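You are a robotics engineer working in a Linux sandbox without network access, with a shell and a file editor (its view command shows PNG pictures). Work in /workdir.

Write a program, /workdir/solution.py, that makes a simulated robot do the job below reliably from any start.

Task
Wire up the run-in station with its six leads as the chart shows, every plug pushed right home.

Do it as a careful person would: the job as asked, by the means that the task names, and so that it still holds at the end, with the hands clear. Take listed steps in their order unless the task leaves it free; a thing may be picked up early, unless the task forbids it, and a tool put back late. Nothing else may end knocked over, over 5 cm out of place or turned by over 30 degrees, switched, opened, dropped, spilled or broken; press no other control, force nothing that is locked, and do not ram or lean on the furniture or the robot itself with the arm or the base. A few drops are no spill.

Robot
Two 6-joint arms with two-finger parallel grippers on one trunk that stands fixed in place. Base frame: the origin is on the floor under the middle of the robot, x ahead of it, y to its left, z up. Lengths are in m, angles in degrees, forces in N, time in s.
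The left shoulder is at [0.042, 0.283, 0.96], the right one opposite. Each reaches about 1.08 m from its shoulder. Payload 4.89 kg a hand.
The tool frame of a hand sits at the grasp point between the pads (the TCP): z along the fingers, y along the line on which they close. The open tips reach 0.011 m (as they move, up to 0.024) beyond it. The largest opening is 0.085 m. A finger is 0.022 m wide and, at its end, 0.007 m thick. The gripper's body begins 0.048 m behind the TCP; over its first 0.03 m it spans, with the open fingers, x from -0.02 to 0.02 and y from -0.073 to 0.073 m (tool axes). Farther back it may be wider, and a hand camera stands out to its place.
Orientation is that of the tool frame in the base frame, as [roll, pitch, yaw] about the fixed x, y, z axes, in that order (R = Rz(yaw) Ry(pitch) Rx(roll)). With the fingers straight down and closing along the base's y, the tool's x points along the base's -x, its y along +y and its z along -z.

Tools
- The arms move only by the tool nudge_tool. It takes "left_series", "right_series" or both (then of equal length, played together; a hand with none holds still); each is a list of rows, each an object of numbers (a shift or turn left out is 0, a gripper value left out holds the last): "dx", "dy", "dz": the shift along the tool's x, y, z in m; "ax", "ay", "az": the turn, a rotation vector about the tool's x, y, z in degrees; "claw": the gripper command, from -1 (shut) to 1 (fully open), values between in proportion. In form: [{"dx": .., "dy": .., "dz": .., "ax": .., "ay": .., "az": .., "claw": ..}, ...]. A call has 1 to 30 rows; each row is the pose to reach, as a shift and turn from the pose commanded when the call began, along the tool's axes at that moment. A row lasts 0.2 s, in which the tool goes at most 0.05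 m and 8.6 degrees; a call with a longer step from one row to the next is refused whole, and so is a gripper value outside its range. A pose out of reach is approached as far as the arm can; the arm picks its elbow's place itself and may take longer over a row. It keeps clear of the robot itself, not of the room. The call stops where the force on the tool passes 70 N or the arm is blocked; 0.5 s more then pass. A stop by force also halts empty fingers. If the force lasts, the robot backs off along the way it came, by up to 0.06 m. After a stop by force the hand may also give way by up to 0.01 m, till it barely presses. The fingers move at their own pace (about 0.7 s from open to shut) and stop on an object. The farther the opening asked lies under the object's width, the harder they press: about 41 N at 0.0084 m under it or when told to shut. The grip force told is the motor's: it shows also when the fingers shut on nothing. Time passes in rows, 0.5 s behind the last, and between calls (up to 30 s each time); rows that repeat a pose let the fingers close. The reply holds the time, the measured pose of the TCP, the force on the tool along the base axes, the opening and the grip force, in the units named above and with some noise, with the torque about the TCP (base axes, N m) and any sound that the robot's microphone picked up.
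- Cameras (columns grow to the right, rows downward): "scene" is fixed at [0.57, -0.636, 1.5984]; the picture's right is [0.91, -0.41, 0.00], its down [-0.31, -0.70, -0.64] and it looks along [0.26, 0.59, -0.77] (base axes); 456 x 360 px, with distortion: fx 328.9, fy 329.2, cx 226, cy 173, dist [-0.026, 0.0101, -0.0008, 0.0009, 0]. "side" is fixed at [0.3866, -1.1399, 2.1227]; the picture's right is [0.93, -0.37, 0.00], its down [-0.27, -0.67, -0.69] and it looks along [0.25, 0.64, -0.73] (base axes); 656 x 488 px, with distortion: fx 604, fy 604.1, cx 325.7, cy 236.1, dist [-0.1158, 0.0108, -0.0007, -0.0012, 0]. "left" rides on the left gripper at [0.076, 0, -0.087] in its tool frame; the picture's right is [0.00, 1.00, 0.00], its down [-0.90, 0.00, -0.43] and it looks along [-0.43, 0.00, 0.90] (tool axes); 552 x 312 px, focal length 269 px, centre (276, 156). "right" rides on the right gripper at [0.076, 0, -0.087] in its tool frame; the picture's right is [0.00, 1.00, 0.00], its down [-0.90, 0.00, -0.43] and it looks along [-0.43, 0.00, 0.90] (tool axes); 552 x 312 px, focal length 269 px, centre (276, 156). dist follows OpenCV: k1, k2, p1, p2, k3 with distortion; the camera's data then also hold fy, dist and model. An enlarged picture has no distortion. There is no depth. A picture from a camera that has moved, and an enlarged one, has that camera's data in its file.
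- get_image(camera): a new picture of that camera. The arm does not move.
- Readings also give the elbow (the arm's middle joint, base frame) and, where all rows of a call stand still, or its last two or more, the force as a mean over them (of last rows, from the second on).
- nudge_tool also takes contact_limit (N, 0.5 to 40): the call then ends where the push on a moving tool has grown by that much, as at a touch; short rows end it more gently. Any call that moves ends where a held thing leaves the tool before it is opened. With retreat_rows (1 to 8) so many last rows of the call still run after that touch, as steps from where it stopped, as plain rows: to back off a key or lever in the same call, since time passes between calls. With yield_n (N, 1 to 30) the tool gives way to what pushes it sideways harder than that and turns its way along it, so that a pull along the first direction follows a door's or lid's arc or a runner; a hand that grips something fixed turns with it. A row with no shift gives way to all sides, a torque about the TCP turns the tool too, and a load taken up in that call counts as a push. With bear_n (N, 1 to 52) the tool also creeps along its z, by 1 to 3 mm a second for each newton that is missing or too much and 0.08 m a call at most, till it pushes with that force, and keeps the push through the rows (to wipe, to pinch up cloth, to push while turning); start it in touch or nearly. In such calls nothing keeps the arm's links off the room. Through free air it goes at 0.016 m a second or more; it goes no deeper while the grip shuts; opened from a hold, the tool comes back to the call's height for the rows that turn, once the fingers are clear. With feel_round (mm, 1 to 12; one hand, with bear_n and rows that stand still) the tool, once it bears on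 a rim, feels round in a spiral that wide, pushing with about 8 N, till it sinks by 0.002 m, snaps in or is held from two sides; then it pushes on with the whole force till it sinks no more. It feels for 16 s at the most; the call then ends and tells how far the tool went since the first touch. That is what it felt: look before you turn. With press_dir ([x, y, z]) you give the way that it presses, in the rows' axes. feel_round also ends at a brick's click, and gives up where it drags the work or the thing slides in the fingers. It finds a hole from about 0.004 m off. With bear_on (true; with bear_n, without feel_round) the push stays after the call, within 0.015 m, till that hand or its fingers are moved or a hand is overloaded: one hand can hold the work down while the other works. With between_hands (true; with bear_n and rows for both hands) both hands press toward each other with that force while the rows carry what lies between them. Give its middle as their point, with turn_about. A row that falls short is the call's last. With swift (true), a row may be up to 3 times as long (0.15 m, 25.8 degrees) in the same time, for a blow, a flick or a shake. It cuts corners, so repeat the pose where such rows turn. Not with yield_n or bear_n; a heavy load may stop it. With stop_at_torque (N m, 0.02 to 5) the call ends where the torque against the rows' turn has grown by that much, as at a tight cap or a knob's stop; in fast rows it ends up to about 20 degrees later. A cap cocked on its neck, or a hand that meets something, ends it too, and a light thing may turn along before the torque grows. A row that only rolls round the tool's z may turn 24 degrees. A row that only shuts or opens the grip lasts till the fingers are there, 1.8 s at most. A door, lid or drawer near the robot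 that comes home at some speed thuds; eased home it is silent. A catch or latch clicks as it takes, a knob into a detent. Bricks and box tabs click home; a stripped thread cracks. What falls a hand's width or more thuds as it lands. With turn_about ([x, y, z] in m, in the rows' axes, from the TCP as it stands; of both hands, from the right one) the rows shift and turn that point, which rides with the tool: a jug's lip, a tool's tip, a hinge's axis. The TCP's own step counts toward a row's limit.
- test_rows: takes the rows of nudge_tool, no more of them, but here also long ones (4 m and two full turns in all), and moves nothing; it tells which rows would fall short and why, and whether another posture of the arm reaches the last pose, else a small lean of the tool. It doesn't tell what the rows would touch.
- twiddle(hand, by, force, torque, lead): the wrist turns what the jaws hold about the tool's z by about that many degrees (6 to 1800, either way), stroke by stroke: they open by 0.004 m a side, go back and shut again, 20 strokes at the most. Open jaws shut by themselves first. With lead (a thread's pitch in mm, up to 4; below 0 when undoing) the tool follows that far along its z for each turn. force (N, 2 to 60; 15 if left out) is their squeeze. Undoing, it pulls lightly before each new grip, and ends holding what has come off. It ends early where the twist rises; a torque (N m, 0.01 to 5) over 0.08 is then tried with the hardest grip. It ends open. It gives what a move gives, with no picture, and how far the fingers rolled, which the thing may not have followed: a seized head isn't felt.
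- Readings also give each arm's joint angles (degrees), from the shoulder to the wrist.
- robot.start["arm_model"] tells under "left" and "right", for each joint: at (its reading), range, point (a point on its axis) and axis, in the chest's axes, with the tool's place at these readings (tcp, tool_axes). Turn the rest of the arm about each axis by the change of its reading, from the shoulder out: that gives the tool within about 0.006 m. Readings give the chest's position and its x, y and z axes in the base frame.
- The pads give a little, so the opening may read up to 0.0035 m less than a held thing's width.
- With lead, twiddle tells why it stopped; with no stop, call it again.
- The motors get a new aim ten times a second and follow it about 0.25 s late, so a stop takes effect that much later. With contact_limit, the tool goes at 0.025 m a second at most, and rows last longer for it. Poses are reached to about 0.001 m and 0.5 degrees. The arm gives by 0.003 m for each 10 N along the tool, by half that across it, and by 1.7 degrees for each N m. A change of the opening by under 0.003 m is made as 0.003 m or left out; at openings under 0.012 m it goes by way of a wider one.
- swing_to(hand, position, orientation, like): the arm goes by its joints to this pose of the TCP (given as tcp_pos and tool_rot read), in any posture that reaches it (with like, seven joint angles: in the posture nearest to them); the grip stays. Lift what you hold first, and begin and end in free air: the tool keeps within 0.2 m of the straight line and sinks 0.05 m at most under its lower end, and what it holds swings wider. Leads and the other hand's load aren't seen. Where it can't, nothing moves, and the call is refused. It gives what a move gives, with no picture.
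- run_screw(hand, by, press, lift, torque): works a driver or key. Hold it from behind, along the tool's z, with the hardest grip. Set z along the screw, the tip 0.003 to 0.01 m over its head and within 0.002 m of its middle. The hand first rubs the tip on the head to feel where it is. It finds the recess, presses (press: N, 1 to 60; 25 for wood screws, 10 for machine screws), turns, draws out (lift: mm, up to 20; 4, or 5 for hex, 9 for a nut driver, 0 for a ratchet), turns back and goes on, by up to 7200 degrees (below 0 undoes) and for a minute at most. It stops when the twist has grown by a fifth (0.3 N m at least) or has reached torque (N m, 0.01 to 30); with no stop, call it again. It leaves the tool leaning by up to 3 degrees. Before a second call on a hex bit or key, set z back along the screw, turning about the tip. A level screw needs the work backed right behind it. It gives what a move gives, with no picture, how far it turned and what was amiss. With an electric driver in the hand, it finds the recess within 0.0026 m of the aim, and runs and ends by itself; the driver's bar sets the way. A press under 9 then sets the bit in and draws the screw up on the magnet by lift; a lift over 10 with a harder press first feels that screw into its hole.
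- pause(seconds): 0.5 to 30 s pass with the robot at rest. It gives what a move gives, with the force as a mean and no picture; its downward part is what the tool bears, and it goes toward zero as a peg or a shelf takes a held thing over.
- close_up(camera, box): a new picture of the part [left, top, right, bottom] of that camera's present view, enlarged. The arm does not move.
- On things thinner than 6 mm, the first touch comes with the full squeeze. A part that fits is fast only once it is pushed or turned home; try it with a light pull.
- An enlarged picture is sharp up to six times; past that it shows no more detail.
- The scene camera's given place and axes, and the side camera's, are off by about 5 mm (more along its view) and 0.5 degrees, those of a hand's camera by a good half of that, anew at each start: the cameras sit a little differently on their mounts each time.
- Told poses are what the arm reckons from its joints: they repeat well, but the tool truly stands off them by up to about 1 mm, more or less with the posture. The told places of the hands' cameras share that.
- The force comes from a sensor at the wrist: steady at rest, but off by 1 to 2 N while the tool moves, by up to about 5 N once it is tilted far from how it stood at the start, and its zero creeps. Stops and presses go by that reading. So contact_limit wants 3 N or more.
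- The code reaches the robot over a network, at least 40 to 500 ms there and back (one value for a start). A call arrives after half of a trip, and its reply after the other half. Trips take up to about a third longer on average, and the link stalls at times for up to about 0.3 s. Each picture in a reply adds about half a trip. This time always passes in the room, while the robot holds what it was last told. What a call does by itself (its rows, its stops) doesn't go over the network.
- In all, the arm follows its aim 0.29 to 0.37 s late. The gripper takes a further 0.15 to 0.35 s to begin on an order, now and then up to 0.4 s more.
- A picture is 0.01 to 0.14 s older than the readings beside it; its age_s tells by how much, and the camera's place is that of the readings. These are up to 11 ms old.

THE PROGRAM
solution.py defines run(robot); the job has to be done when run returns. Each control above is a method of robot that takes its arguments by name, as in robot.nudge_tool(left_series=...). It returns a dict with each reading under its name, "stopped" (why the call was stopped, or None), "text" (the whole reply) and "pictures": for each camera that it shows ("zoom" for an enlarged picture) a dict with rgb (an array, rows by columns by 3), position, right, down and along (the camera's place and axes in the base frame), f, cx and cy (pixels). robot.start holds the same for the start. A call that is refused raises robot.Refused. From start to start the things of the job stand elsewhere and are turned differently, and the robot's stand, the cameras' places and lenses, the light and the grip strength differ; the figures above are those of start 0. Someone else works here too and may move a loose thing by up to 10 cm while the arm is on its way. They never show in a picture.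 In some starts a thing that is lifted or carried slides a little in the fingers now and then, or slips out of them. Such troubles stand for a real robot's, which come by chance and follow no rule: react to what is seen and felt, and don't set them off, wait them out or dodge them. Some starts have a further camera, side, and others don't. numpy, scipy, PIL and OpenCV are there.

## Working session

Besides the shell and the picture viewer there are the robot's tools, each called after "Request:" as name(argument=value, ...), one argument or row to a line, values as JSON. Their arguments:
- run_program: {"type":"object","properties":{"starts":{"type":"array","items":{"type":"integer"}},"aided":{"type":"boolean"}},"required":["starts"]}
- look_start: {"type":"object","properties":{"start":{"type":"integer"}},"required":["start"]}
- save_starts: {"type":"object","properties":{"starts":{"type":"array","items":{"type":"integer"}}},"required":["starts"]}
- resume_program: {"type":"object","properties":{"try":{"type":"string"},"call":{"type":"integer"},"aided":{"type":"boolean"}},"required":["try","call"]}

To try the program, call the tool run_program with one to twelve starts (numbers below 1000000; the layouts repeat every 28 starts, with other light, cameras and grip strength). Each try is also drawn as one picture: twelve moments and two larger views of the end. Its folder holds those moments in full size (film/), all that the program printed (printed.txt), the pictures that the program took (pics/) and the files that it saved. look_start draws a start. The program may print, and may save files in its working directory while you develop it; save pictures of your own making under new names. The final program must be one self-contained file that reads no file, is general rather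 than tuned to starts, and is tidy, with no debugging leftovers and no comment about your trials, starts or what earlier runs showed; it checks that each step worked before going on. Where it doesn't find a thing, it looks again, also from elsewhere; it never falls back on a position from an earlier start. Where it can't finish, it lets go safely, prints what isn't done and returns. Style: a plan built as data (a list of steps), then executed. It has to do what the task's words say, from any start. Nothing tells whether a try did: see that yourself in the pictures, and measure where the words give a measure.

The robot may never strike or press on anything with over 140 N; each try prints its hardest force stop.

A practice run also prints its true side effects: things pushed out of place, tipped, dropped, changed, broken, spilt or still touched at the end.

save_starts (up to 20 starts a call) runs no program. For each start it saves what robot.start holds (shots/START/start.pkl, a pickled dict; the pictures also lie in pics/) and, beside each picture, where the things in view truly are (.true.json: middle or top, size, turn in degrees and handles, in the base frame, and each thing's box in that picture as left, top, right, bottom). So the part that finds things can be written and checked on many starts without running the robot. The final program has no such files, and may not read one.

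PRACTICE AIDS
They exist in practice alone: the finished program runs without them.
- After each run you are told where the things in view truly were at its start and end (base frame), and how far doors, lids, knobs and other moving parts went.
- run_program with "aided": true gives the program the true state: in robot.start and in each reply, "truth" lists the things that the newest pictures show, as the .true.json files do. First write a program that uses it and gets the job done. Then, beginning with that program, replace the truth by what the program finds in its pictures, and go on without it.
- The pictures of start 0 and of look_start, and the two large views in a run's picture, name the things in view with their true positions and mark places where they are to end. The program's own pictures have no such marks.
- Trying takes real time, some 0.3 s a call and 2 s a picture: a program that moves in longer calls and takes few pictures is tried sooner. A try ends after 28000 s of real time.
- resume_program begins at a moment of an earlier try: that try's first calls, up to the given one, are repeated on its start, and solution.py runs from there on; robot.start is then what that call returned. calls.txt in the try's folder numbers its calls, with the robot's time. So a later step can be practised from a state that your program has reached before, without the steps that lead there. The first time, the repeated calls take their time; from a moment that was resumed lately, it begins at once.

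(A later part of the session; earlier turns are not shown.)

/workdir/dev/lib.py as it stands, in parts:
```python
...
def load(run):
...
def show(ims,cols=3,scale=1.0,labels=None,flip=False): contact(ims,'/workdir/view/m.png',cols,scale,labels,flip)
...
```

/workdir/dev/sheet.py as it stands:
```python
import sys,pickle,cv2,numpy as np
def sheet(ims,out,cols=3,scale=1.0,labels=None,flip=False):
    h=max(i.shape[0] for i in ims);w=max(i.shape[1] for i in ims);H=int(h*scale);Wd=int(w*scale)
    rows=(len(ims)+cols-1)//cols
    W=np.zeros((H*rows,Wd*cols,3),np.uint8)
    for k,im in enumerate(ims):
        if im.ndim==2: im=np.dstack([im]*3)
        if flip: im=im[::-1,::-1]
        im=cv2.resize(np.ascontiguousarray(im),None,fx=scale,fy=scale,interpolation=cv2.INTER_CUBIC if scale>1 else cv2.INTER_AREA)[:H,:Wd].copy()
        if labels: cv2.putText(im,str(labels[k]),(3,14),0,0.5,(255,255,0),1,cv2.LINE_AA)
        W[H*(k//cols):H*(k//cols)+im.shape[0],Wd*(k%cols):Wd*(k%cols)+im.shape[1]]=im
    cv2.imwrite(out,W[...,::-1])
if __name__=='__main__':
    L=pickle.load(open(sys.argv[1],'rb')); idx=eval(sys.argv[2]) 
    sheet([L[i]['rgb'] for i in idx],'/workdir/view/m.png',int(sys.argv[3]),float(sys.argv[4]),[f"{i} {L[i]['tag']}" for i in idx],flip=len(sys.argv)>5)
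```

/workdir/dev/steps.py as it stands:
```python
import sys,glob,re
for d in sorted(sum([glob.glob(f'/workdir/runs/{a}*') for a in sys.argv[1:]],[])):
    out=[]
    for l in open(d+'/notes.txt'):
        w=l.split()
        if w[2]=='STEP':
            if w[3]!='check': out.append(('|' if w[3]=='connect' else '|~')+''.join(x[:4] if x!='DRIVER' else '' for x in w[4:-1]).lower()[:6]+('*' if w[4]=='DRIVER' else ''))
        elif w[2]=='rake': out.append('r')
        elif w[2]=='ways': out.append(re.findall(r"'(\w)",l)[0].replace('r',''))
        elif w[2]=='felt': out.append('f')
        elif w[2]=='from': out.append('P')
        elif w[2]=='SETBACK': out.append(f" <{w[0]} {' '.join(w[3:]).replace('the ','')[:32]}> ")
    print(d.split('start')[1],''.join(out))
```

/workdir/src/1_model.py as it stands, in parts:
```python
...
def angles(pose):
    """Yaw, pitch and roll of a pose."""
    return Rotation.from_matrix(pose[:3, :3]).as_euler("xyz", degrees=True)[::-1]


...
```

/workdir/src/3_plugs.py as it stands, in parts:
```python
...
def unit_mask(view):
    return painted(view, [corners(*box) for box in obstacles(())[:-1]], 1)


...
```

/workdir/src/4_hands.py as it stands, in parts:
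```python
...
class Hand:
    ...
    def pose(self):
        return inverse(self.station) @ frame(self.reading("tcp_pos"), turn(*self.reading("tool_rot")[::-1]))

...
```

View /workdir/start0/pics/000_side.png

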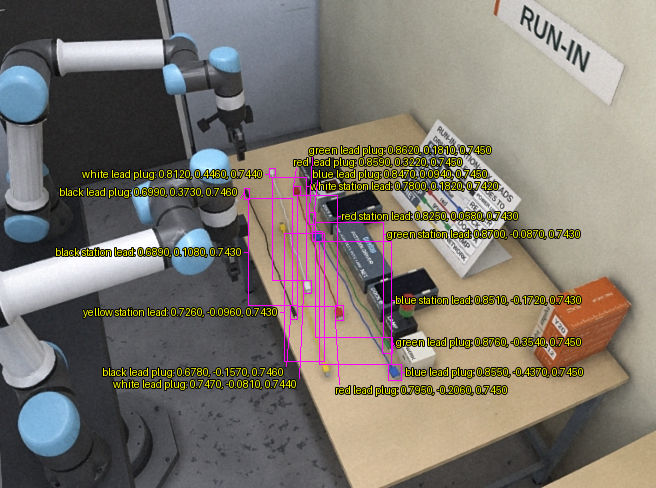

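```bash
cd /workdir && ls; ls runs | tail -30; cat dev/lib.py; cat dev/ov.py; cat dev/ov2.py; nproc; python dev/steps.py 019
```

```text
build.sh
dev
mont.py
pics
runs
shots
solution.py
src
start0
view
014_start37
014_start38
014_start42
014_start49
014_start55
015_start28
015_start29
015_start35
016_start56
016_start57
016_start58
016_start59
016_start60
016_start61
016_start63
016_start64
017_start64
018_start64
019_start100
019_start101
019_start103
019_start109
019_start84
019_start86
019_start88
019_start89
019_start92
019_start93
019_start97
019_start98
import glob,pickle,sys,time,os
sys.path.insert(0,'/workdir/dev')
from sheet import sheet as contact
for _f in sorted(glob.glob('/workdir/src/*.py')): exec(compile(open(_f).read(),_f,'exec'))
def note(*a): print(*a)
np.set_printoptions(precision=1,suppress=True,linewidth=200)
def load(run):
    d=run if run.startswith('/') else sorted(glob.glob(f'/workdir/runs/{run}*'))[-1]
    out=[]
    with open(d+'/views.pkl','rb') as f:
        while True:
            try: x=pickle.load(f)
            except Exception: break
            v=View.__new__(View); v.maps=v.tone=None; v.__dict__.update(x); v.rgb=cv2.imdecode(x['rgb'],1); v.index=len(out); out.append(v)
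    return out
def show(ims,cols=3,scale=1.0,labels=None,flip=False): contact(ims,'/workdir/view/m.png',cols,scale,labels,flip)
def showv(V,cols=3,scale=1.0): show([v.rgb for v in V],cols,scale,[f"{v.index} c{v.call} {v.tag.split('<')[0]}" for v in V],True)
def body_pose(t):
    c=t['name'].split()[0]; sh=SHAPES[c]
    return c, t['pose']@frame([-(sh.tip-RELIEF)/2,0,0])
def draw(v,plug,col=(255,0,255),im=None,k=1):
    im=cv2.resize(v.rgb,None,fx=k,fy=k,interpolation=cv2.INTER_CUBIC) if im is None else im
    for part in plug_parts(plug.lead):
        h=cv2.convexHull(np.int32(((v.project(transform(plug.pose,part))+.5)*k-.5)*16)); cv2.polylines(im,[h],True,col,1,cv2.LINE_AA,4)
    return im
def crop(v,plug,size=.035,out=200,extra=()):
    c=v.project(plug.pose[:3,3]); r=size*v.focal/transform(inverse(v.pose),plug.pose[:3,3])[2]; k=out/2/r
    w=View.__new__(View); w.__dict__.update(v.__dict__); w.focal=v.focal*k; w.centre=(v.centre-c)*k+out/2
    w.rgb=cv2.warpAffine(v.rgb,np.array([[k,0,out/2-k*c[0]],[0,k,out/2-k*c[1]]]),(out,out),flags=cv2.INTER_CUBIC)
    im=draw(w,plug)
    for p in extra: draw(w,p,(0,255,255),im)
    return im
PAL=dict(black=(90,90,90),white=(255,255,255),red=(255,0,0),blue=(0,80,255),green=(0,220,0),yellow=(255,220,0))
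def classes(v): return np.clip(sum(lead_maps(v)[c][...,None]*np.array(PAL[c]) for c in PAL),0,255).astype(np.uint8)
if __name__=='__main__':
    V=load(sys.argv[1]); showv([V[i] for i in eval(sys.argv[2]) if i<len(V)],int(sys.argv[3]),float(sys.argv[4]))
from lib import *
def mosaics(run):
    V=load(run); T=[v for v in V if 'survey' in v.tag and abs(v.point[2])<.01 and abs(abs(v.point[1])-.17)>.01 and abs(v.point[1])<.5]
    G=[];out=[]
    for v in T:
        if G and v.index==G[-1][-1].index+1 and len(G[-1])<3: G[-1].append(v)
        else: G.append([v])
    for T in G:
        s=level_sheet([-.115,0,.005],(1.14,.33),.0012); P=s.points()
        im=np.zeros(s.size[::-1]+(3,),np.uint8); best=np.full(s.size[::-1],9.)
        for v in T:
            f=v.flatten(s); dd=np.abs(P[...,1]-v.point[1]); m=(f.max(-1)>0)&(dd<best); im[m]=f[m]; best[m]=dd[m]
        out.append((im,f'{run[-2:]} c{T[0].call} t{T[0].clock:.0f}'))
    return out
if __name__=='__main__':
    A=[]
    for a in sys.argv[1:]:
        run,_,sel=a.partition(':'); M=mosaics(run); A+=[M[i] for i in eval(sel) if i<len(M)] if sel else M
    show([a[0] for a in A],2,1,[a[1] for a in A])
from ov import *
# for each run: the first mosaic with all six unit plugs in (or the most), and the last
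A=[]
for run in sys.argv[1:]:
    V=load(run); M=mosaics(run); P={v.call:len(v.plugged) for v in V}
    n=[P[int(m[1].split()[1][1:])] for m in M]
    first=next((i for i,k in enumerate(n) if k>=5),0)
    A+=[(M[i][0],run.split('start')[1]+M[i][1][2:]) for i in (first,-1)]
show([a[0] for a in A],2,1,[a[1] for a in A])
2
100 |~lampb|~dockab|poweun|read|docka|netw|lampf|dockbf|~lamp*rb <293 something lies under fingers> |~out2*r|powe*bf|net*|scan*b|lamp*b <456 fingers did not shut on lead alo> |~out2*b <481 something lies under fingers> |~out2*b|lamp*b|out2*f|out1*bfff <667 blue plug did not find DRIVER OU> |out1*bb <731 lead slipped out of fingers> |out2*b <774 fingers did not shut on lead alo> |out2* <803 red plug is no longer where it w> |out1*bf|out2*b <920 fingers did not shut on lead alo> |out1*bbbbb <1046 blue plug stays entangled> |out2*ccbbb <1169 red plug stays entangled> 
101 |~dockab|~dockbr|poweun|read|docka|netw|lamp|dockb|~out1*rb|~net*|powe*|net*|scan*|lamp*|out2*b <412 something lies under fingers> |out1*bf|out2*bf
103 |~dockarr|~lamp* <86 green plug is no longer where it> |netw|lamp|dockbb|poweunb|readb|dockab <317 something lies under fingers> |~lamp* <345 green plug is no longer where it> |docka|~out2*r|~lamp*r|powe*b|scan*b|net*b|out2*f|lamp*bb <679 something lies under fingers> |out1*f|lamp*b <733 something lies under fingers> |lamp*b
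109 |~lamp <60 green plug cannot be got at> |~lampb <95 green plug has moved> |~lamp <125 green plug cannot be got at> |poweun|readbb <210 something lies under fingers> |docka|netw|lamp <294 green plug cannot be got at> |~dockbb|dockbff|readbbf|lamp <482 green plug cannot be got at> |lamp <512 green plug cannot be got at> |~net*rb|~lamp*r|powe*|scan*|net*|out2*b <708 lead could not be carried all wa> |lamp*|out1*b <777 something lies under fingers> |out2*f|out1*bf|~out1*rrrc|out1*bbb <1006 lead slipped out of fingers> 
84 |~dockbr|~dockar|~lampr|netw|lampb|dockbbfff <226 blue plug did not find DOCK B> |~lamp* <262 green plug cannot be got at> |~lamp* <290 green plug is no longer where it> |poweun|read|dockabfff|dockbbbbbb <533 blue plug stays entangled> |dockbrc|~lamp*c|powe*bf|scan*|net*b|lamp*b|out2*fff <858 red plug did not find DRIVER OUT> |out1*f|out2*b <914 lead could not be carried all wa> |out2*bf
86  <42 no free way for right hand> |~dockac|~dockbrb <133 no free way for right hand>  <147 no free way for right hand> |poweun|read|dockaf|netw|lampb|dockbf|~out1*r|~lamp*rrrrrr <442 green plug stays hemmed in> |~lamp*b|powe*b|scan*|out2*b <564 something lies under fingers> |net*|lamp*bf|out1*cbbf|out2*ff
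88 |~lampb|~dockarr|poweun|readff|dockaf|netw|lamp|dockbbfff <303 blue plug did not find DOCK B> |dockbbff|dockbbfff <446 blue plug did not find DOCK B> |powe*|scan*b|net*bb|out2*bf|lamp*|out1*b|dockbff|dockbfff <817 blue plug did not find DOCK B> |dockbfff <868 blue plug did not find DOCK B> |dockbb <896 lead could not be carried all wa> |dockbfff <943 blue plug did not find DOCK B> |dockbbb <1020 fingers did not shut on lead alo> |dockb <1041 fingers did not shut on lead alo> 
89 |~dockbb|~lamp*b|poweun|read|dockab <183 lead slipped out of fingers> |dockaf|netw|lamp|dockb|~out1*b|~out2*|powe*|scan*bbbbb <504 white plug stays entangled> |out2*b <529 something lies under fingers> |net*b|lamp*bbbb|out1*bbfff|scan*bbbf|out2* <874 red plug is no longer where it w> |out2*bff
92 |~lampr|~dockbb|poweun|read|docka|netw|lampb|dockbf|~out2*r|~lamp*r|powe*b|scan*b|lamp*b <450 something lies under fingers> |out2*cbbcb <576 red plug stays entangled> |out1*bfff <662 blue plug did not find DRIVER OU> |~lamp*cc <734 green plug is no longer where it> |lamp*b|out2*bbbbb <907 red plug stays entangled> |out1*|out2*f
93 |poweunb|read|docka|netw|lampb|dockbb|~out2*c|~out1*|powe*|net*|lamp*b <360 fingers did not shut on lead alo> |scan*c|out2*bf|out1*bb <502 blue plug is no longer where it > |lamp* <522 lead could not be carried all wa> |out1*b <542 no free way for left hand> |lamp* <553 green plug is no longer where it> |out1*b <566 no free way for left hand> |lamp* <577 green plug is no longer where it> |out1*b <590 no free way for left hand> |lamp* <601 green plug is no longer where it> |~lamp* <629 green plug is no longer where it> 
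97 |~dockbb|netw|lampb|dockbf|poweun|readb <212 something lies under fingers> |docka <233 lead slipped out of fingers> |readb|docka|~out2*r|net*b|powe*|lamp*b|scan*b <474 something lies under fingers> |out2*f|out1*bbb|scan*r <607 something is in fingers' way> |~scan*c <630 lead could not be carried all wa> |scan*b <675 fingers did not shut on lead alo> |scan* <696 fingers did not shut on lead alo> |scan*
98 |~dockbrr|~dockarr|~scan*b|poweun|read|docka <183 red plug is no longer where it w> |docka|netw|lamp|dockb|~out1*b|~lamp*c|net*|lamp*b|powe*|out1*f|scan*bbbb|out2*
```

```bash
cd /workdir/dev && python ov.py 019_start84:"[0,-1]" 019_start88:"[0,-1]" 019_start92:"[0,-1]" 019_start101:"[0,-1]" 019_start89:"[0,-1]" 
```

```text
(no output)
```

View /workdir/view/m.png

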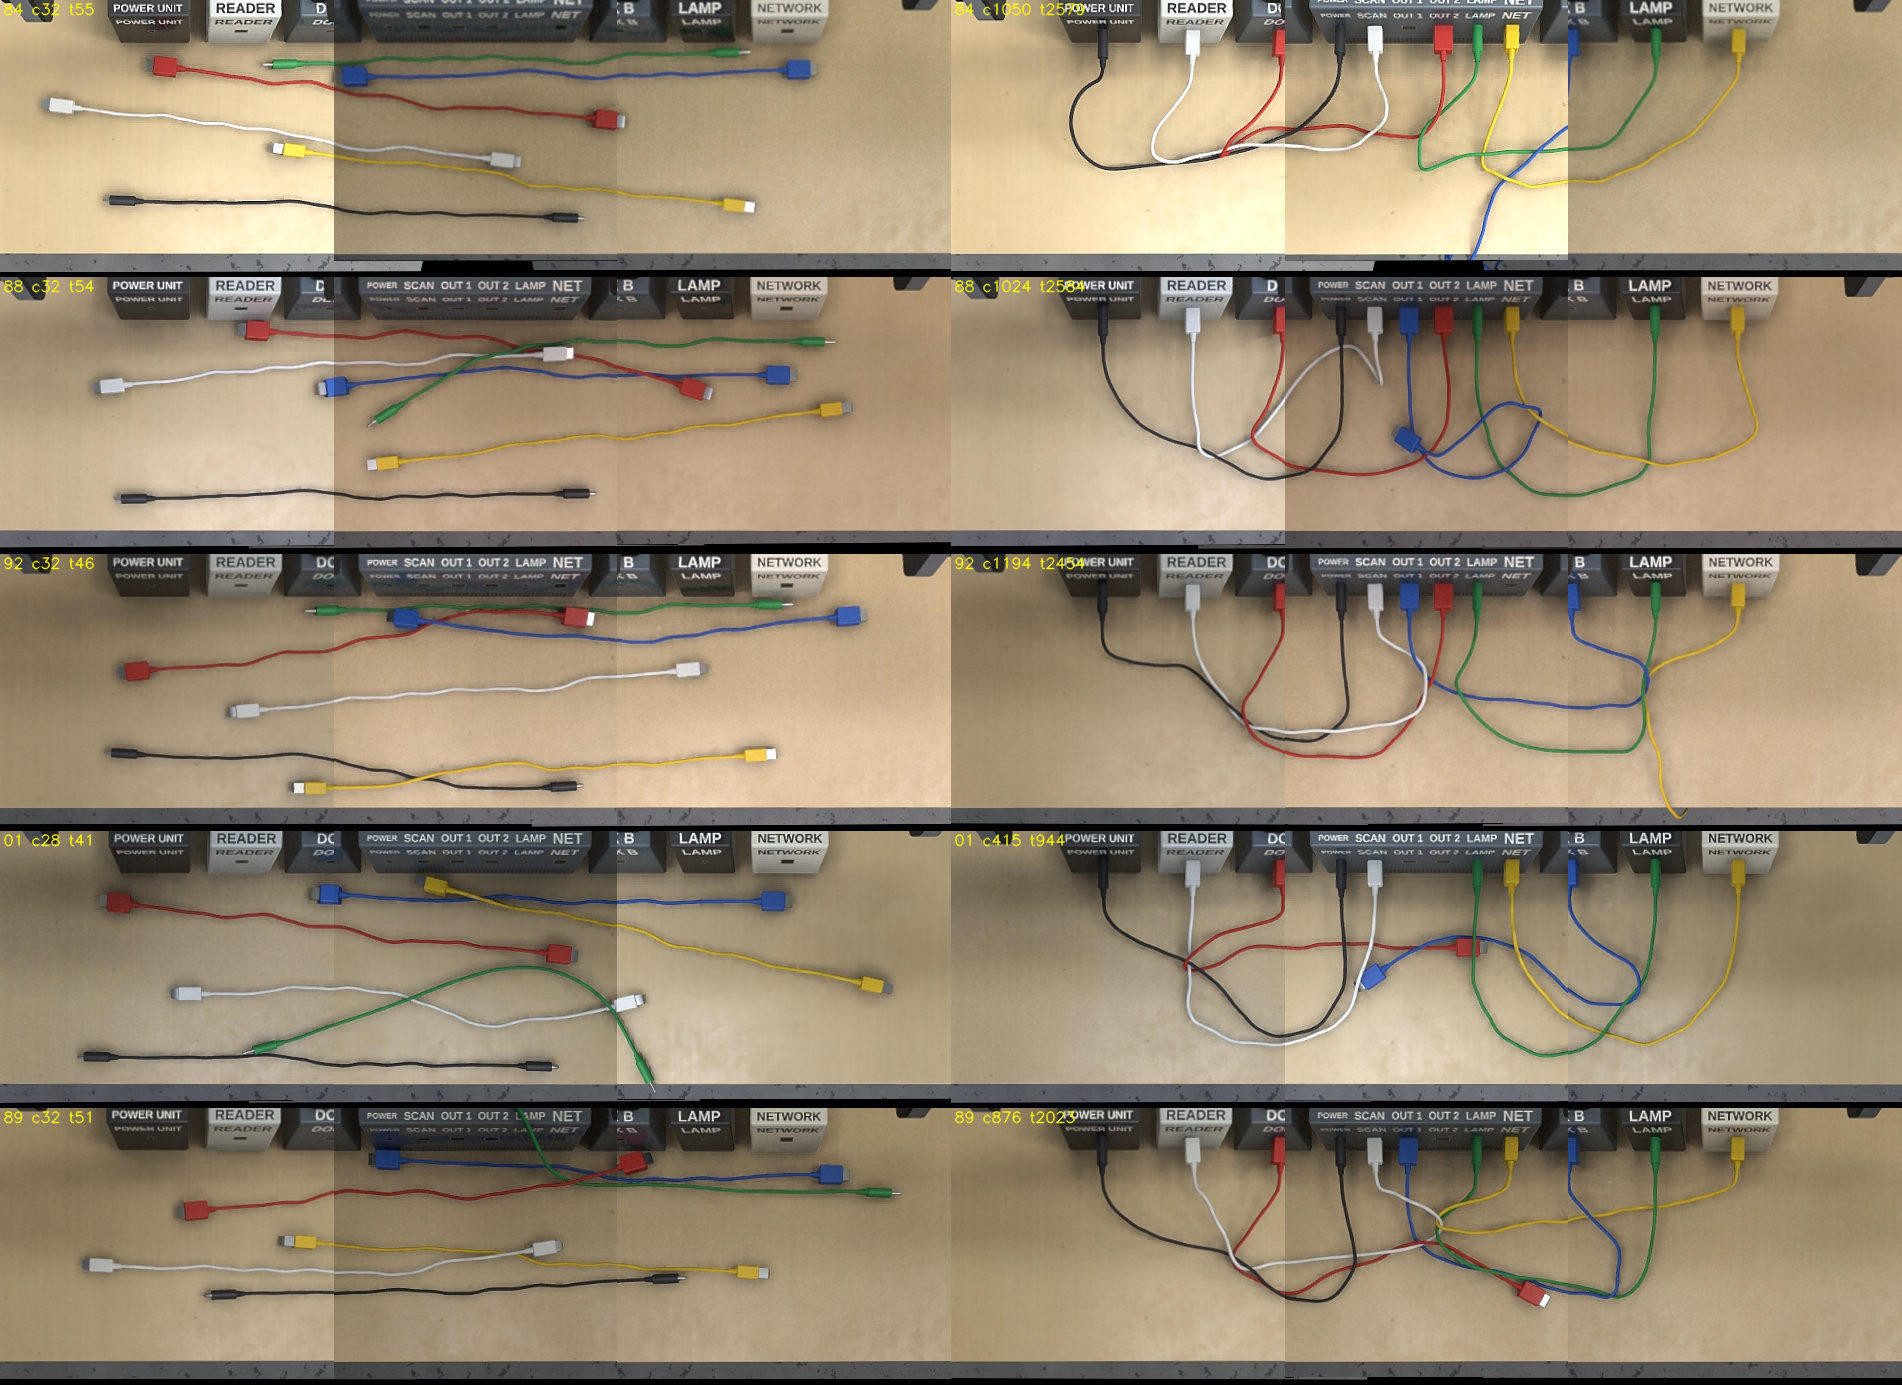

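```bash
cd /workdir/runs && grep -hE "STEP|entered|felt|pressed|seated|in hand" 019_start88/notes.txt | sed -n 1,200p | awk '/DOCK|OUT/{p=1} /STEP/&&!/DOCK|OUT/{p=0} p' | cut -c1-150 | head -70
```

```text
62 v24 STEP draw_out DOCK A 122.2
163 v47 STEP connect DOCK A 394.4
178 v51 in hand red [ 1.4 -0.2  0.4 -0.3 -0.5  0.2] 0.12 [-3.9  0.  22.1] -9.9
183 v52 entered 2.1 [-6.9  0.1 -0.2] 0
184 v52 felt 2.8 [-6.2  0.4 -0.5] [-6.3  7.4 -0.1] 0
185 v52 pressed 26 4.3 [-2.5  3.8  0. ] 1
186 v52 pressed 18 4.3 [-2.2  3.5  0.6] 1
190 v52 seated [-5.7  0.3 21.5] [-1.6  0.5 -0.7]
245 v62 STEP connect DOCK B 630.7
280 v70 in hand blue [ 1.2  0.3  0.4  0.5 -0.  -0.3] 0.11 [-3.7  0.  21.2] -10.1
285 v71 entered 0.2 [-8.8 -0.2  0.4] 0
286 v71 felt 1.5 [-7.5 -0.3  0.1] [-9.  10.5  1.5] 0
288 v72 in hand blue [ 1.5  0.3  0.5 -0.4 -0.   0. ] 0.11 [-3.7  0.  21.2] -10.1
293 v73 entered 0.4 [-8.6 -0.4  0.6] 0
294 v73 felt 1.6 [-7.4 -1.1  0.2] [-5.8 -9.3 -1. ] 0
296 v74 in hand blue [ 1.5  0.1  0.5 -0.4 -0.2 -0.1] 0.1 [-3.7  0.  21.2] -10.1
301 v75 entered 1.4 [-7.6 -0.1  0. ] 0
302 v75 felt 2.3 [-6.7  0.3  0.3] [ -7.8 -11.5  -6.5] 0
316 v78 STEP connect DOCK B 836.2
352 v86 in hand blue [ 0.3 -0.1 -0.6 -1.2  3.5  0.6] 0.29 [-3.8  0.  17.1] -10.1
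357 v87 entered 0.3 [-8.7 -0.4  0.2] 0
358 v87 felt 2.3 [-6.7 -1.3  6.3] [-1.   0.9 -1. ] 0
360 v88 in hand blue [ 1.2  0.1 -0.2 -0.1  3.6  0.3] 0.25 [-4.  -0.1 17.7] -13.6
365 v89 entered 1.2 [-7.8  0.2  0.5] 0
366 v89 felt 3.8 [-5.2 -0.1  4.8] [ 0.1  2.2 -2.3] 0
367 v89 pressed 26 7.7 [-3.2  2.4  2.2] 0
368 v89 pressed 38 6.2 [0.8 1.5 0.5] 0
369 v89 pressed 46 1.6 [-0.7  0.9  2.1] 0
370 v89 seated [-4.7  0.5 22.2] [0.9 0.5 4.5]
374 v89 STEP check DOCK B 1000.0
387 v95 STEP connect DOCK B 1021.7
423 v103 in hand blue [ 0.  -0.4 -0.7 -0.6  2.9  0.8] 0.34 [-4.   0.  16.2] -10.1
428 v104 entered 1.0 [-8.   0.1  0.4] 0
429 v104 felt 0.8 [-8.2  0.5 -0.3] [-6.4  0.2 -0.6] 0
431 v105 in hand blue [ 0.1 -0.4 -0.7 -0.8  2.9  0.9] 0.35 [-4.   0.  16.2] -10.1
436 v106 entered 0.6 [-8.4  0.3  0.3] 0
437 v106 felt 0.7 [-8.3  0.6  0.3] [-5.6  0.7 -2.4] 0
439 v107 in hand blue [-0.1 -0.2 -0.7 -1.3  3.   0.9] 0.34 [-4.   0.  16.2] -10.1
444 v108 entered 0.8 [-8.2 -0.5 -0.1] 0
445 v108 felt 0.9 [-8.1 -0.7  0.3] [-5.5  0.  -2.7] 0
592 v138 STEP connect DRIVER OUT 2 1535.8
626 v146 in hand red [ 0.8  0.1  0.3 -0.  -0.4 -0.3] 0.13 [-3.7  0.  21.5] -9.9
631 v147 entered 2.2 [-6.8  0.1  0.2] 0
632 v147 felt 3.4 [-5.6  0.6  1.1] [ -5.4 -10.4 -12.5] 0
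633 v147 pressed 26 7.5 [-1.3 -0.9  1. ] 0
634 v147 pressed 38 1.7 [-0.6 -1.  -0.3] 1
635 v147 pressed 18 1.5 [-1.3 -0.5  1. ] 1
636 v147 seated [-3.8  0.4 22.3] [1.5 0.4 1. ]
661 v152 STEP connect DRIVER OUT 1 1702.4
695 v160 in hand blue [ 0.9  0.1  0.3  0.1 -0.2 -0. ] 0.1 [-4.3  0.  21.8] -10.0
700 v161 entered 4.3 [-4.7 -0.2  0.4] 0
701 v161 pressed 26 3.9 [-1.5  0.1 -0.5] 1
702 v161 pressed 18 4.0 [-1.8 -0.2 -0.3] 1
703 v161 seated [-5.2  0.5 22.4] [-1.  -0.1  0.3]
705 v161 STEP connect DOCK B 1797.8
719 v165 in hand blue [-0.2 -0.4 -0.7 -1.   3.1  0.8] 0.37 [-4.3  0.  15.3] -10.1
724 v166 entered -0.3 [-9.3  0.3 -0.1] 0
725 v166 felt 1.2 [-7.8 -0.9  8.5] [-2.7  5.6 -5.7] 0
727 v167 in hand blue [ 0.8 -0.2 -0.4 -0.3  3.2  0.7] 0.33 [-4.  -0.4 16. ] -13.2
732 v168 entered 0.4 [-8.6 -0.1 -0.4] 0
733 v168 felt 3.2 [-5.8  1.5  6. ] [-6.4 -1.2 -3.2] 0
734 v168 pressed 26 8.5 [-3.8 -1.8  0.2] 0
735 v168 pressed 38 6.7 [ 0.1 -0.2  0.4] 0
736 v168 pressed 46 -4.0 [-27.7  -4.9   9.7] 0
740 v168 seated [ 2.1 -0.5 22. ] [6.2 1.  7.1]
748 v170 STEP check DOCK B 1909.5
758 v175 STEP check DRIVER OUT 2 1921.1
760 v176 STEP check DRIVER OUT 1 1922.7
766 v179 STEP check DOCK A 1927.7
780 v185 STEP connect DOCK B 1952.0
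```

```bash
cd /workdir/runs && awk '$1>=255 && $1<=275' 019_start88/moves.txt | cut -c1-260; cat ../dev/ins.py
```

```text
255 648.8 r touch_down<come_down [ -66.8 -352.2   43.7] [-91.1   0.1   0.1] F [ 0.9 -0.2 -0.5] g 27.2 0.0
256 652.0 r touch_down<come_down [ -66.9 -352.3   23.7] [-91.1  -0.3  -0.2] F [-0.3  0.   0.6] g 27.2 0.0 stopped in row 13 (right hand): the force on the tool changed by as much as was asked; the
257 653.3 r shut<set_free [ -66.9 -352.2   24.7] [-91.1  -0.3  -0.2] F [ 0.4  0.2 -0.1] g 27.2 0.1
258 655.6 r set_gap<shut [ -66.9 -352.2   24.8] [-91.1  -0.3  -0.2] F [0.2 0.2 0. ] g 20.7 28.9
259 659.9 r carry<lift [ -67.  -352.6   99.2] [-91.1  -0.4  -0.2] F [ 0.3 -0.1 -1.7] g 20.7 28.5
260 662.9 r carry<carry_to [-105.  -382.3   98.1] [-91.6   0.1   0.1] F [ 0.4  0.4 -1.1] g 20.7 29.1
261 666.3 r touch_down<lay_down [-105.1 -382.1   38.2] [-91.6   0.1   0.1] F [ 0.9 -0.2 -0.6] g 20.7 28.8
262 668.9 r touch_down<lay_down [-105.3 -382.1   25.3] [-91.6   0.1   0.1] F [ 0.6 -0.6  0.1] g 20.7 28.6 stopped in row 10 (right hand): the force on the tool changed by as much as was asked; the
263 670.1 r lay_down<move_aside [-105.2 -382.3   26.3] [-91.6   0.1   0.1] F [ 0.5 -0.1 -0.7] g 20.7 28.2
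264 672.2 r set_gap<let_go [-105.2 -382.3   26.3] [-91.6   0.1   0.1] F [ 0.5 -0.2 -0.2] g 26.0 0.1
265 674.2 r let_go<lay_down [-105.2 -382.4  106.4] [-91.6   0.1   0.1] F [ 0.5 -0.5 -1.4] g 26.0 0.0
266 679.1 r travel<look [-113.1 -404.3  140.8] [55.1 -0.2  0.1] F [ 0.5  0.5 -1.1] g 85.1 0.1
268 683.5 r travel<look [-112.3 -381.4  140.7] [-55.    0.   -0.3] F [ 0.7 -0.8 -1. ] g 85.1 0.2
270 686.6 r travel<hover [-106.1 -385.9  105.3] [-89.4  -9.8   0. ] F [-0.2 -0.5 -0.5] g 27.6 0.1
271 688.5 r hover<pick_up [-106.4 -386.4   55.2] [-89.4 -10.1   0. ] F [0.  0.5 0.5] g 27.6 0.1
273 690.3 r touch_down<pick_up [-106.3 -385.4   43.6] [-89.4 -10.1   0. ] F [-0.2  0.3  0. ] g 27.6 0.1
274 693.4 r touch_down<pick_up [-107.1 -385.2   25.2] [-88.8 -10.1  -0.1] F [-0.4  0.6  0.3] g 27.6 0.1 stopped in row 12 (right hand): the force on the tool changed by as much as was asked; the
275 694.7 r shut<pick_up [-107.2 -385.2   26.2] [-88.9 -10.1  -0. ] F [-0.1  0.3 -0.3] g 27.6 0.0
import sys,glob,re,collections,numpy as np
np.set_printoptions(precision=1,suppress=True,linewidth=200)
def nums(s): return [float(x) for x in re.findall(r'-?\d+\.?\d*(?:e-?\d+)?',s)]
R=collections.defaultdict(list); odd=[]; SO=collections.defaultdict(list); HV=collections.defaultdict(list); T=[]
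for d in sorted(sum([glob.glob(f'/workdir/runs/{a}*') for a in sys.argv[1:]],[])):
    cur=None; lead=None
    for l in open(d+'/notes.txt'):
        w=l.split()
        if w[2]=='hover': HV[w[3]].append(nums(l.split(w[3])[1]))
        if w[2]=='touch' and len(w)==4: T.append(float(w[3]))
        if w[2]=='in':
            lead=w[4]; n=nums(l.split(lead)[1]); cur=dict(ch=n[:6],m=n[6],held=n[7:10],felt=0,f=None,call=w[0],log=[])
        if w[2]=='standing': SO[' '.join(w[4:]).split('[')[0]].append(nums(l.split('[')[1]))
        if cur is None: continue
        if w[2]=='entered': cur['e']=float(w[3]); cur['f']=12 if w[-1]!='0' else None
        if w[2]=='felt': cur['felt']=1; cur['fd']=float(w[3]); cur['f']=12 if w[-1]!='0' else None
        if w[2]=='pressed' and w[-1]!='0' and cur['f'] is None: cur['f']=int(w[3])
        if w[2]=='seated':
            n=nums(l.split('seated')[1]); R[lead].append(cur['ch']+[cur['m']*100]+n[3:]+[cur['felt'],cur['f'] or 99,cur['e']])
            if cur['felt'] or not cur['f'] or cur['m']>.3: odd.append((d[-2:],cur['call'],lead,cur['ch'],cur['m'],'e',cur['e'],'off',n[3:],cur['f']))
for c,r in R.items():
    r=np.array(r); print(c,len(r),'fit mean',r[:,:7].mean(0),'sd',r[:,:7].std(0),'| off',np.median(r[:,7:10],0),r[:,7:10].std(0),'felt',int(r[:,10].sum()),dict(collections.Counter(r[:,11].astype(int).tolist())))
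for c,r in HV.items(): r=np.array(r); print('hover',c,np.median(r[:,[0,1,5]],0),r[:,[0,1,5]].std(0),np.percentile(r[:,6],[50,90,100])*100)
print('touch',np.percentile(T,[0,10,50,90,100]))
print('standing',' | '.join(f"{k}{[(x[0],x[3]) for x in v][:4]}" for k,v in SO.items()))
if '-v' in sys.argv:
    for o in odd: print(*o)
```

```bash
cd /workdir/dev && cat t15.py && timeout 500 python t15.py 2>&1 | tail -50 | cut -c1-220
```

```text
from lib import *
import re,collections
def nums(s): return [float(x) for x in re.findall(r'-?\d+\.?\d*(?:e-?\d+)?',s)]
R=collections.defaultdict(list)
for d in sorted(sum([glob.glob('/workdir/runs/%s*'%a) for a in sys.argv[1:]],[])):
    V=load(d); N=open(d+'/notes.txt').read().splitlines()
    for i,l in enumerate(N):
        w=l.split()
        if w[2]=='in' and N[i-1].split()[2] in ('closed','haul'):
            lead=w[4]; n=nums(l.split(lead)[1]); v=V[int(w[1][1:])-1]
            held=frame(np.array(n[7:10])*1e-3,turn(pitch=-n[10]-180)) 
            best=None
            for sg in (1,-1):
                h=frame(np.array(n[7:10])*1e-3,turn(pitch=sg*n[10]-180)); p=v.tool@h
                if best is None or abs(p[2,0])<abs(best[2,0]): best=p
            plug=Plug(lead,best); T=[t for t in v.truth if lead in t['name']]
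            if not T: continue
            t=min(T,key=lambda t:np.linalg.norm(t['pose'][:3,3]-best[:3,3]))
            q,m=fit_plug([v],plug,(0.002,0.0005,0.0008,0.1 if SHAPES[lead].round else 5,8,0.7),'held')
            c=between(plug.pose,q.pose); R[lead].append((90-t['tilt'],round(c[4]),round(c[0]*1e3,1),round(m*100))); v.maps=None
for k,r in R.items():
    r=np.array(r); lv=r[np.abs(r[:,0])<3]
    print(k,len(lv),'level: pitch',np.percentile(lv[:,1],[0,10,50,90,100]),'x',np.percentile(lv[:,2],[0,50,100]),'others',[tuple(int(a) for a in x[[0,1,3]]) for x in r[np.abs(r[:,0])>=3]])
```

```bash
cd /workdir/dev && timeout 550 python t15.py 019 2>&1 | tail -50 | cut -c1-260
```

```text
black 19 level: pitch [-7.   1.8  3.   3.   4. ] x [-2.3  1.8  2.6] others [(-4, 0, 17), (-7, -1, 14), (6, 9, 15), (-6, -3, 16), (4, 6, 16)]
white 22 level: pitch [-4.   0.1  2.   2.   4. ] x [-1.9  1.6  2.3] others [(3, 6, 12), (-3, -1, 10)]
red 20 level: pitch [-9.  -6.3 -2.  -1.9 -1. ] x [0.4 2.  3.1] others [(13, 8, 15), (18, 15, 11), (-4, -6, 11), (8, 5, 11), (-4, -6, 11)]
green 18 level: pitch [-8.  -4.6 -3.  -2.  -1. ] x [0.4 1.9 3.1] others [(7, 3, 13), (6, 3, 9), (3, -1, 9), (4, 0, 9)]
blue 16 level: pitch [-14.   -6.5  -2.   -1.    0. ] x [-0.3  2.2  3.5] others [(11, 8, 11), (21, 18, 14), (3, 0, 9), (10, 6, 9), (16, 0, 37), (4, 2, 9), (21, 19, 11), (25, 22, 13), (27, 24, 15), (27, 24, 16), (28, 25, 16), (28, 26, 16), (8, 5, 11), (14, 11, 1
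```

```bash
cd /workdir/dev && head -30 ../runs/019_start109/notes.txt | cut -c1-160; cat > t16.py <<'E'
from lib import *
V=load('019_start109')
ims=[]
for v in V:
    if 'survey' in v.tag and v.call<70:
        T=[t for t in v.truth if 'green' in t['name']]
        print(v.index,v.point,v.pose[:3,3],[np.r_[t['pose'][:3,3]*1e3,angles(t['pose'])[0]] for t in T])
        if len(ims)<3:
            im=v.rgb.copy(); m=unit_mask(v); im[m]=im[m]*.6+np.array([100,0,100])*1.0
            ims.append(im)
show(ims,2,1.6,None,True)
E
python t16.py
```

```text
53 v25 survey black [[-188, 348, 6, 90], [-222, -180, 6, -90]]
53 v25 survey white [[-114, 356, 4, 90], [-103, -175, 4, -90]]
53 v25 survey blue [[-53, 157, 6, 90], [-70, -374, 6, -90]]
53 v25 survey red [[-87, 275, 6, 90], [-150, -250, 5, -97]]
53 v25 survey green [[-18, 128, 5, 90], [48, -280, 71, -82]]
53 v25 survey yellow [[-41, 13, 6, 112], [-93, -449, 6, -60]]
53 v25 STEP draw_out LAMP 87.6
58 v27 examined green [  52.7 -280.2   69.1] [-175.4   -5.3    0.1] True 0.28
60 v28 SETBACK the green plug cannot be got at
83 v38 survey black [[-187, 349, 6, 90], [-222, -180, 6, -90]]
83 v38 survey white [[-114, 356, 4, 90], [-102, -174, 4, -82]]
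83 v38 survey blue [[-53, 157, 6, 90], [-69, -373, 6, -90]]
83 v38 survey red [[-87, 275, 6, 90], [-150, -250, 5, -97]]
83 v38 survey green [[-18, 128, 5, 90], [48, -280, 71, -82]]
83 v38 survey yellow [[-41, 13, 6, 112], [-93, -449, 6, -60]]
83 v38 STEP draw_out LAMP 139.3
90 v41 examined green [ -18.  -406.1   71.9] [-90.4  -4.8   0. ] True 0.16
92 v42 ways [(2, 'body'), (2, 'body'), (7, 'body'), (7, 'body'), (12, 'body')]
95 v43 hover green [-0.3  0.3 -0.  -0.   0.  -0.9] 1.0
95 v43 SETBACK the green plug has moved
118 v53 survey black [[-188, 348, 6, 90], [-222, -180, 6, -90]]
118 v53 survey white [[-114, 356, 4, 90], [-103, -173, 4, -90]]
118 v53 survey blue [[-53, 157, 6, 90], [-70, -374, 6, -90]]
118 v53 survey red [[-87, 275, 6, 90], [-150, -250, 6, -90]]
118 v53 survey green [[-17, 127, 5, 90], [48, -280, 71, -90]]
118 v53 survey yellow [[-41, 13, 6, 112], [-93, -449, 6, -60]]
118 v53 STEP draw_out LAMP 202.6
123 v55 examined green [  51.8 -279.6   69.6] [-177.8   -6.4    0.3] True 0.27
125 v56 SETBACK the green plug cannot be got at
148 v66 survey black [[-188, 348, 6, 90], [-222, -180, 6, -90]]
15 [-0.12, -0.34, 0.0] [-0.2 -0.3  0.4] [array([-17.9, 131.2,   5.1,  91. ]), array([  -5.8, -404.8,    5.1,  -90. ])]
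16 [-0.12, 0.0, 0.0] [-0.2 -0.   0.4] [array([-17.9, 131.2,   5.1,  91. ]), array([  -5.8, -404.8,    5.1,  -90. ])]
17 [-0.12, 0.34, 0.0] [-0.2  0.3  0.4] [array([-17.9, 131. ,   3.8,  90.9]), array([  -6.6, -405. ,    3.8,  -90.1])]
18 [0.05, 0.3, 0.066] [-0.1  0.3  0.4] [array([-17.9, 131. ,   3.8,  90.9]), array([  -6.6, -405. ,    3.8,  -90.1])]
19 [0.05, 0.0, 0.066] [-0.2 -0.   0.4] [array([-17.9, 131. ,   3.8,  90.9]), array([  -6.6, -405. ,    3.8,  -90.1])]
20 [0.05, -0.3, 0.066] [-0.1 -0.3  0.4] [array([-17.9, 131.2,   5.1,  91. ]), array([  -5.8, -404.8,    5.1,  -90. ])]
21 [-0.12, -0.55, 0.0] [-0.3 -0.6  0.4] [array([-17.9, 131.2,   5.1,  91. ]), array([  -5.8, -404.8,    5.1,  -90. ])]
22 [-0.12, -0.17, 0.0] [-0.3 -0.2  0.4] [array([-17.9, 131.2,   5.1,  91. ]), array([  -5.8, -404.8,    5.1,  -90. ])]
23 [-0.12, 0.17, 0.0] [-0.3  0.2  0.4] [array([-17.9, 131. ,   3.8,  90.9]), array([  -6.6, -405. ,    3.8,  -90.1])]
24 [-0.12, 0.55, 0.0] [-0.3  0.5  0.4] [array([-17.9, 131. ,   3.8,  90.9]), array([  -6.6, -405. ,    3.8,  -90.1])]
28 [-0.12, -0.34, 0.0] [-0.2 -0.3  0.4] [array([-17.9, 131.2,   5.1,  91. ]), array([  -5.8, -404.8,    5.1,  -90. ])]
29 [-0.12, 0.0, 0.0] [-0.2 -0.   0.4] [array([-17.9, 131.2,   5.1,  91. ]), array([  -5.8, -404.8,    5.1,  -90. ])]
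30 [-0.12, 0.34, 0.0] [-0.2  0.3  0.4] [array([-17.9, 131. ,   3.8,  90.9]), array([  -6.6, -405. ,    3.8,  -90.1])]
31 [0.05, 0.3, 0.066] [-0.1  0.3  0.4] [array([-17.9, 131. ,   3.8,  90.9]), array([  -6.6, -405. ,    3.8,  -90.1])]
```

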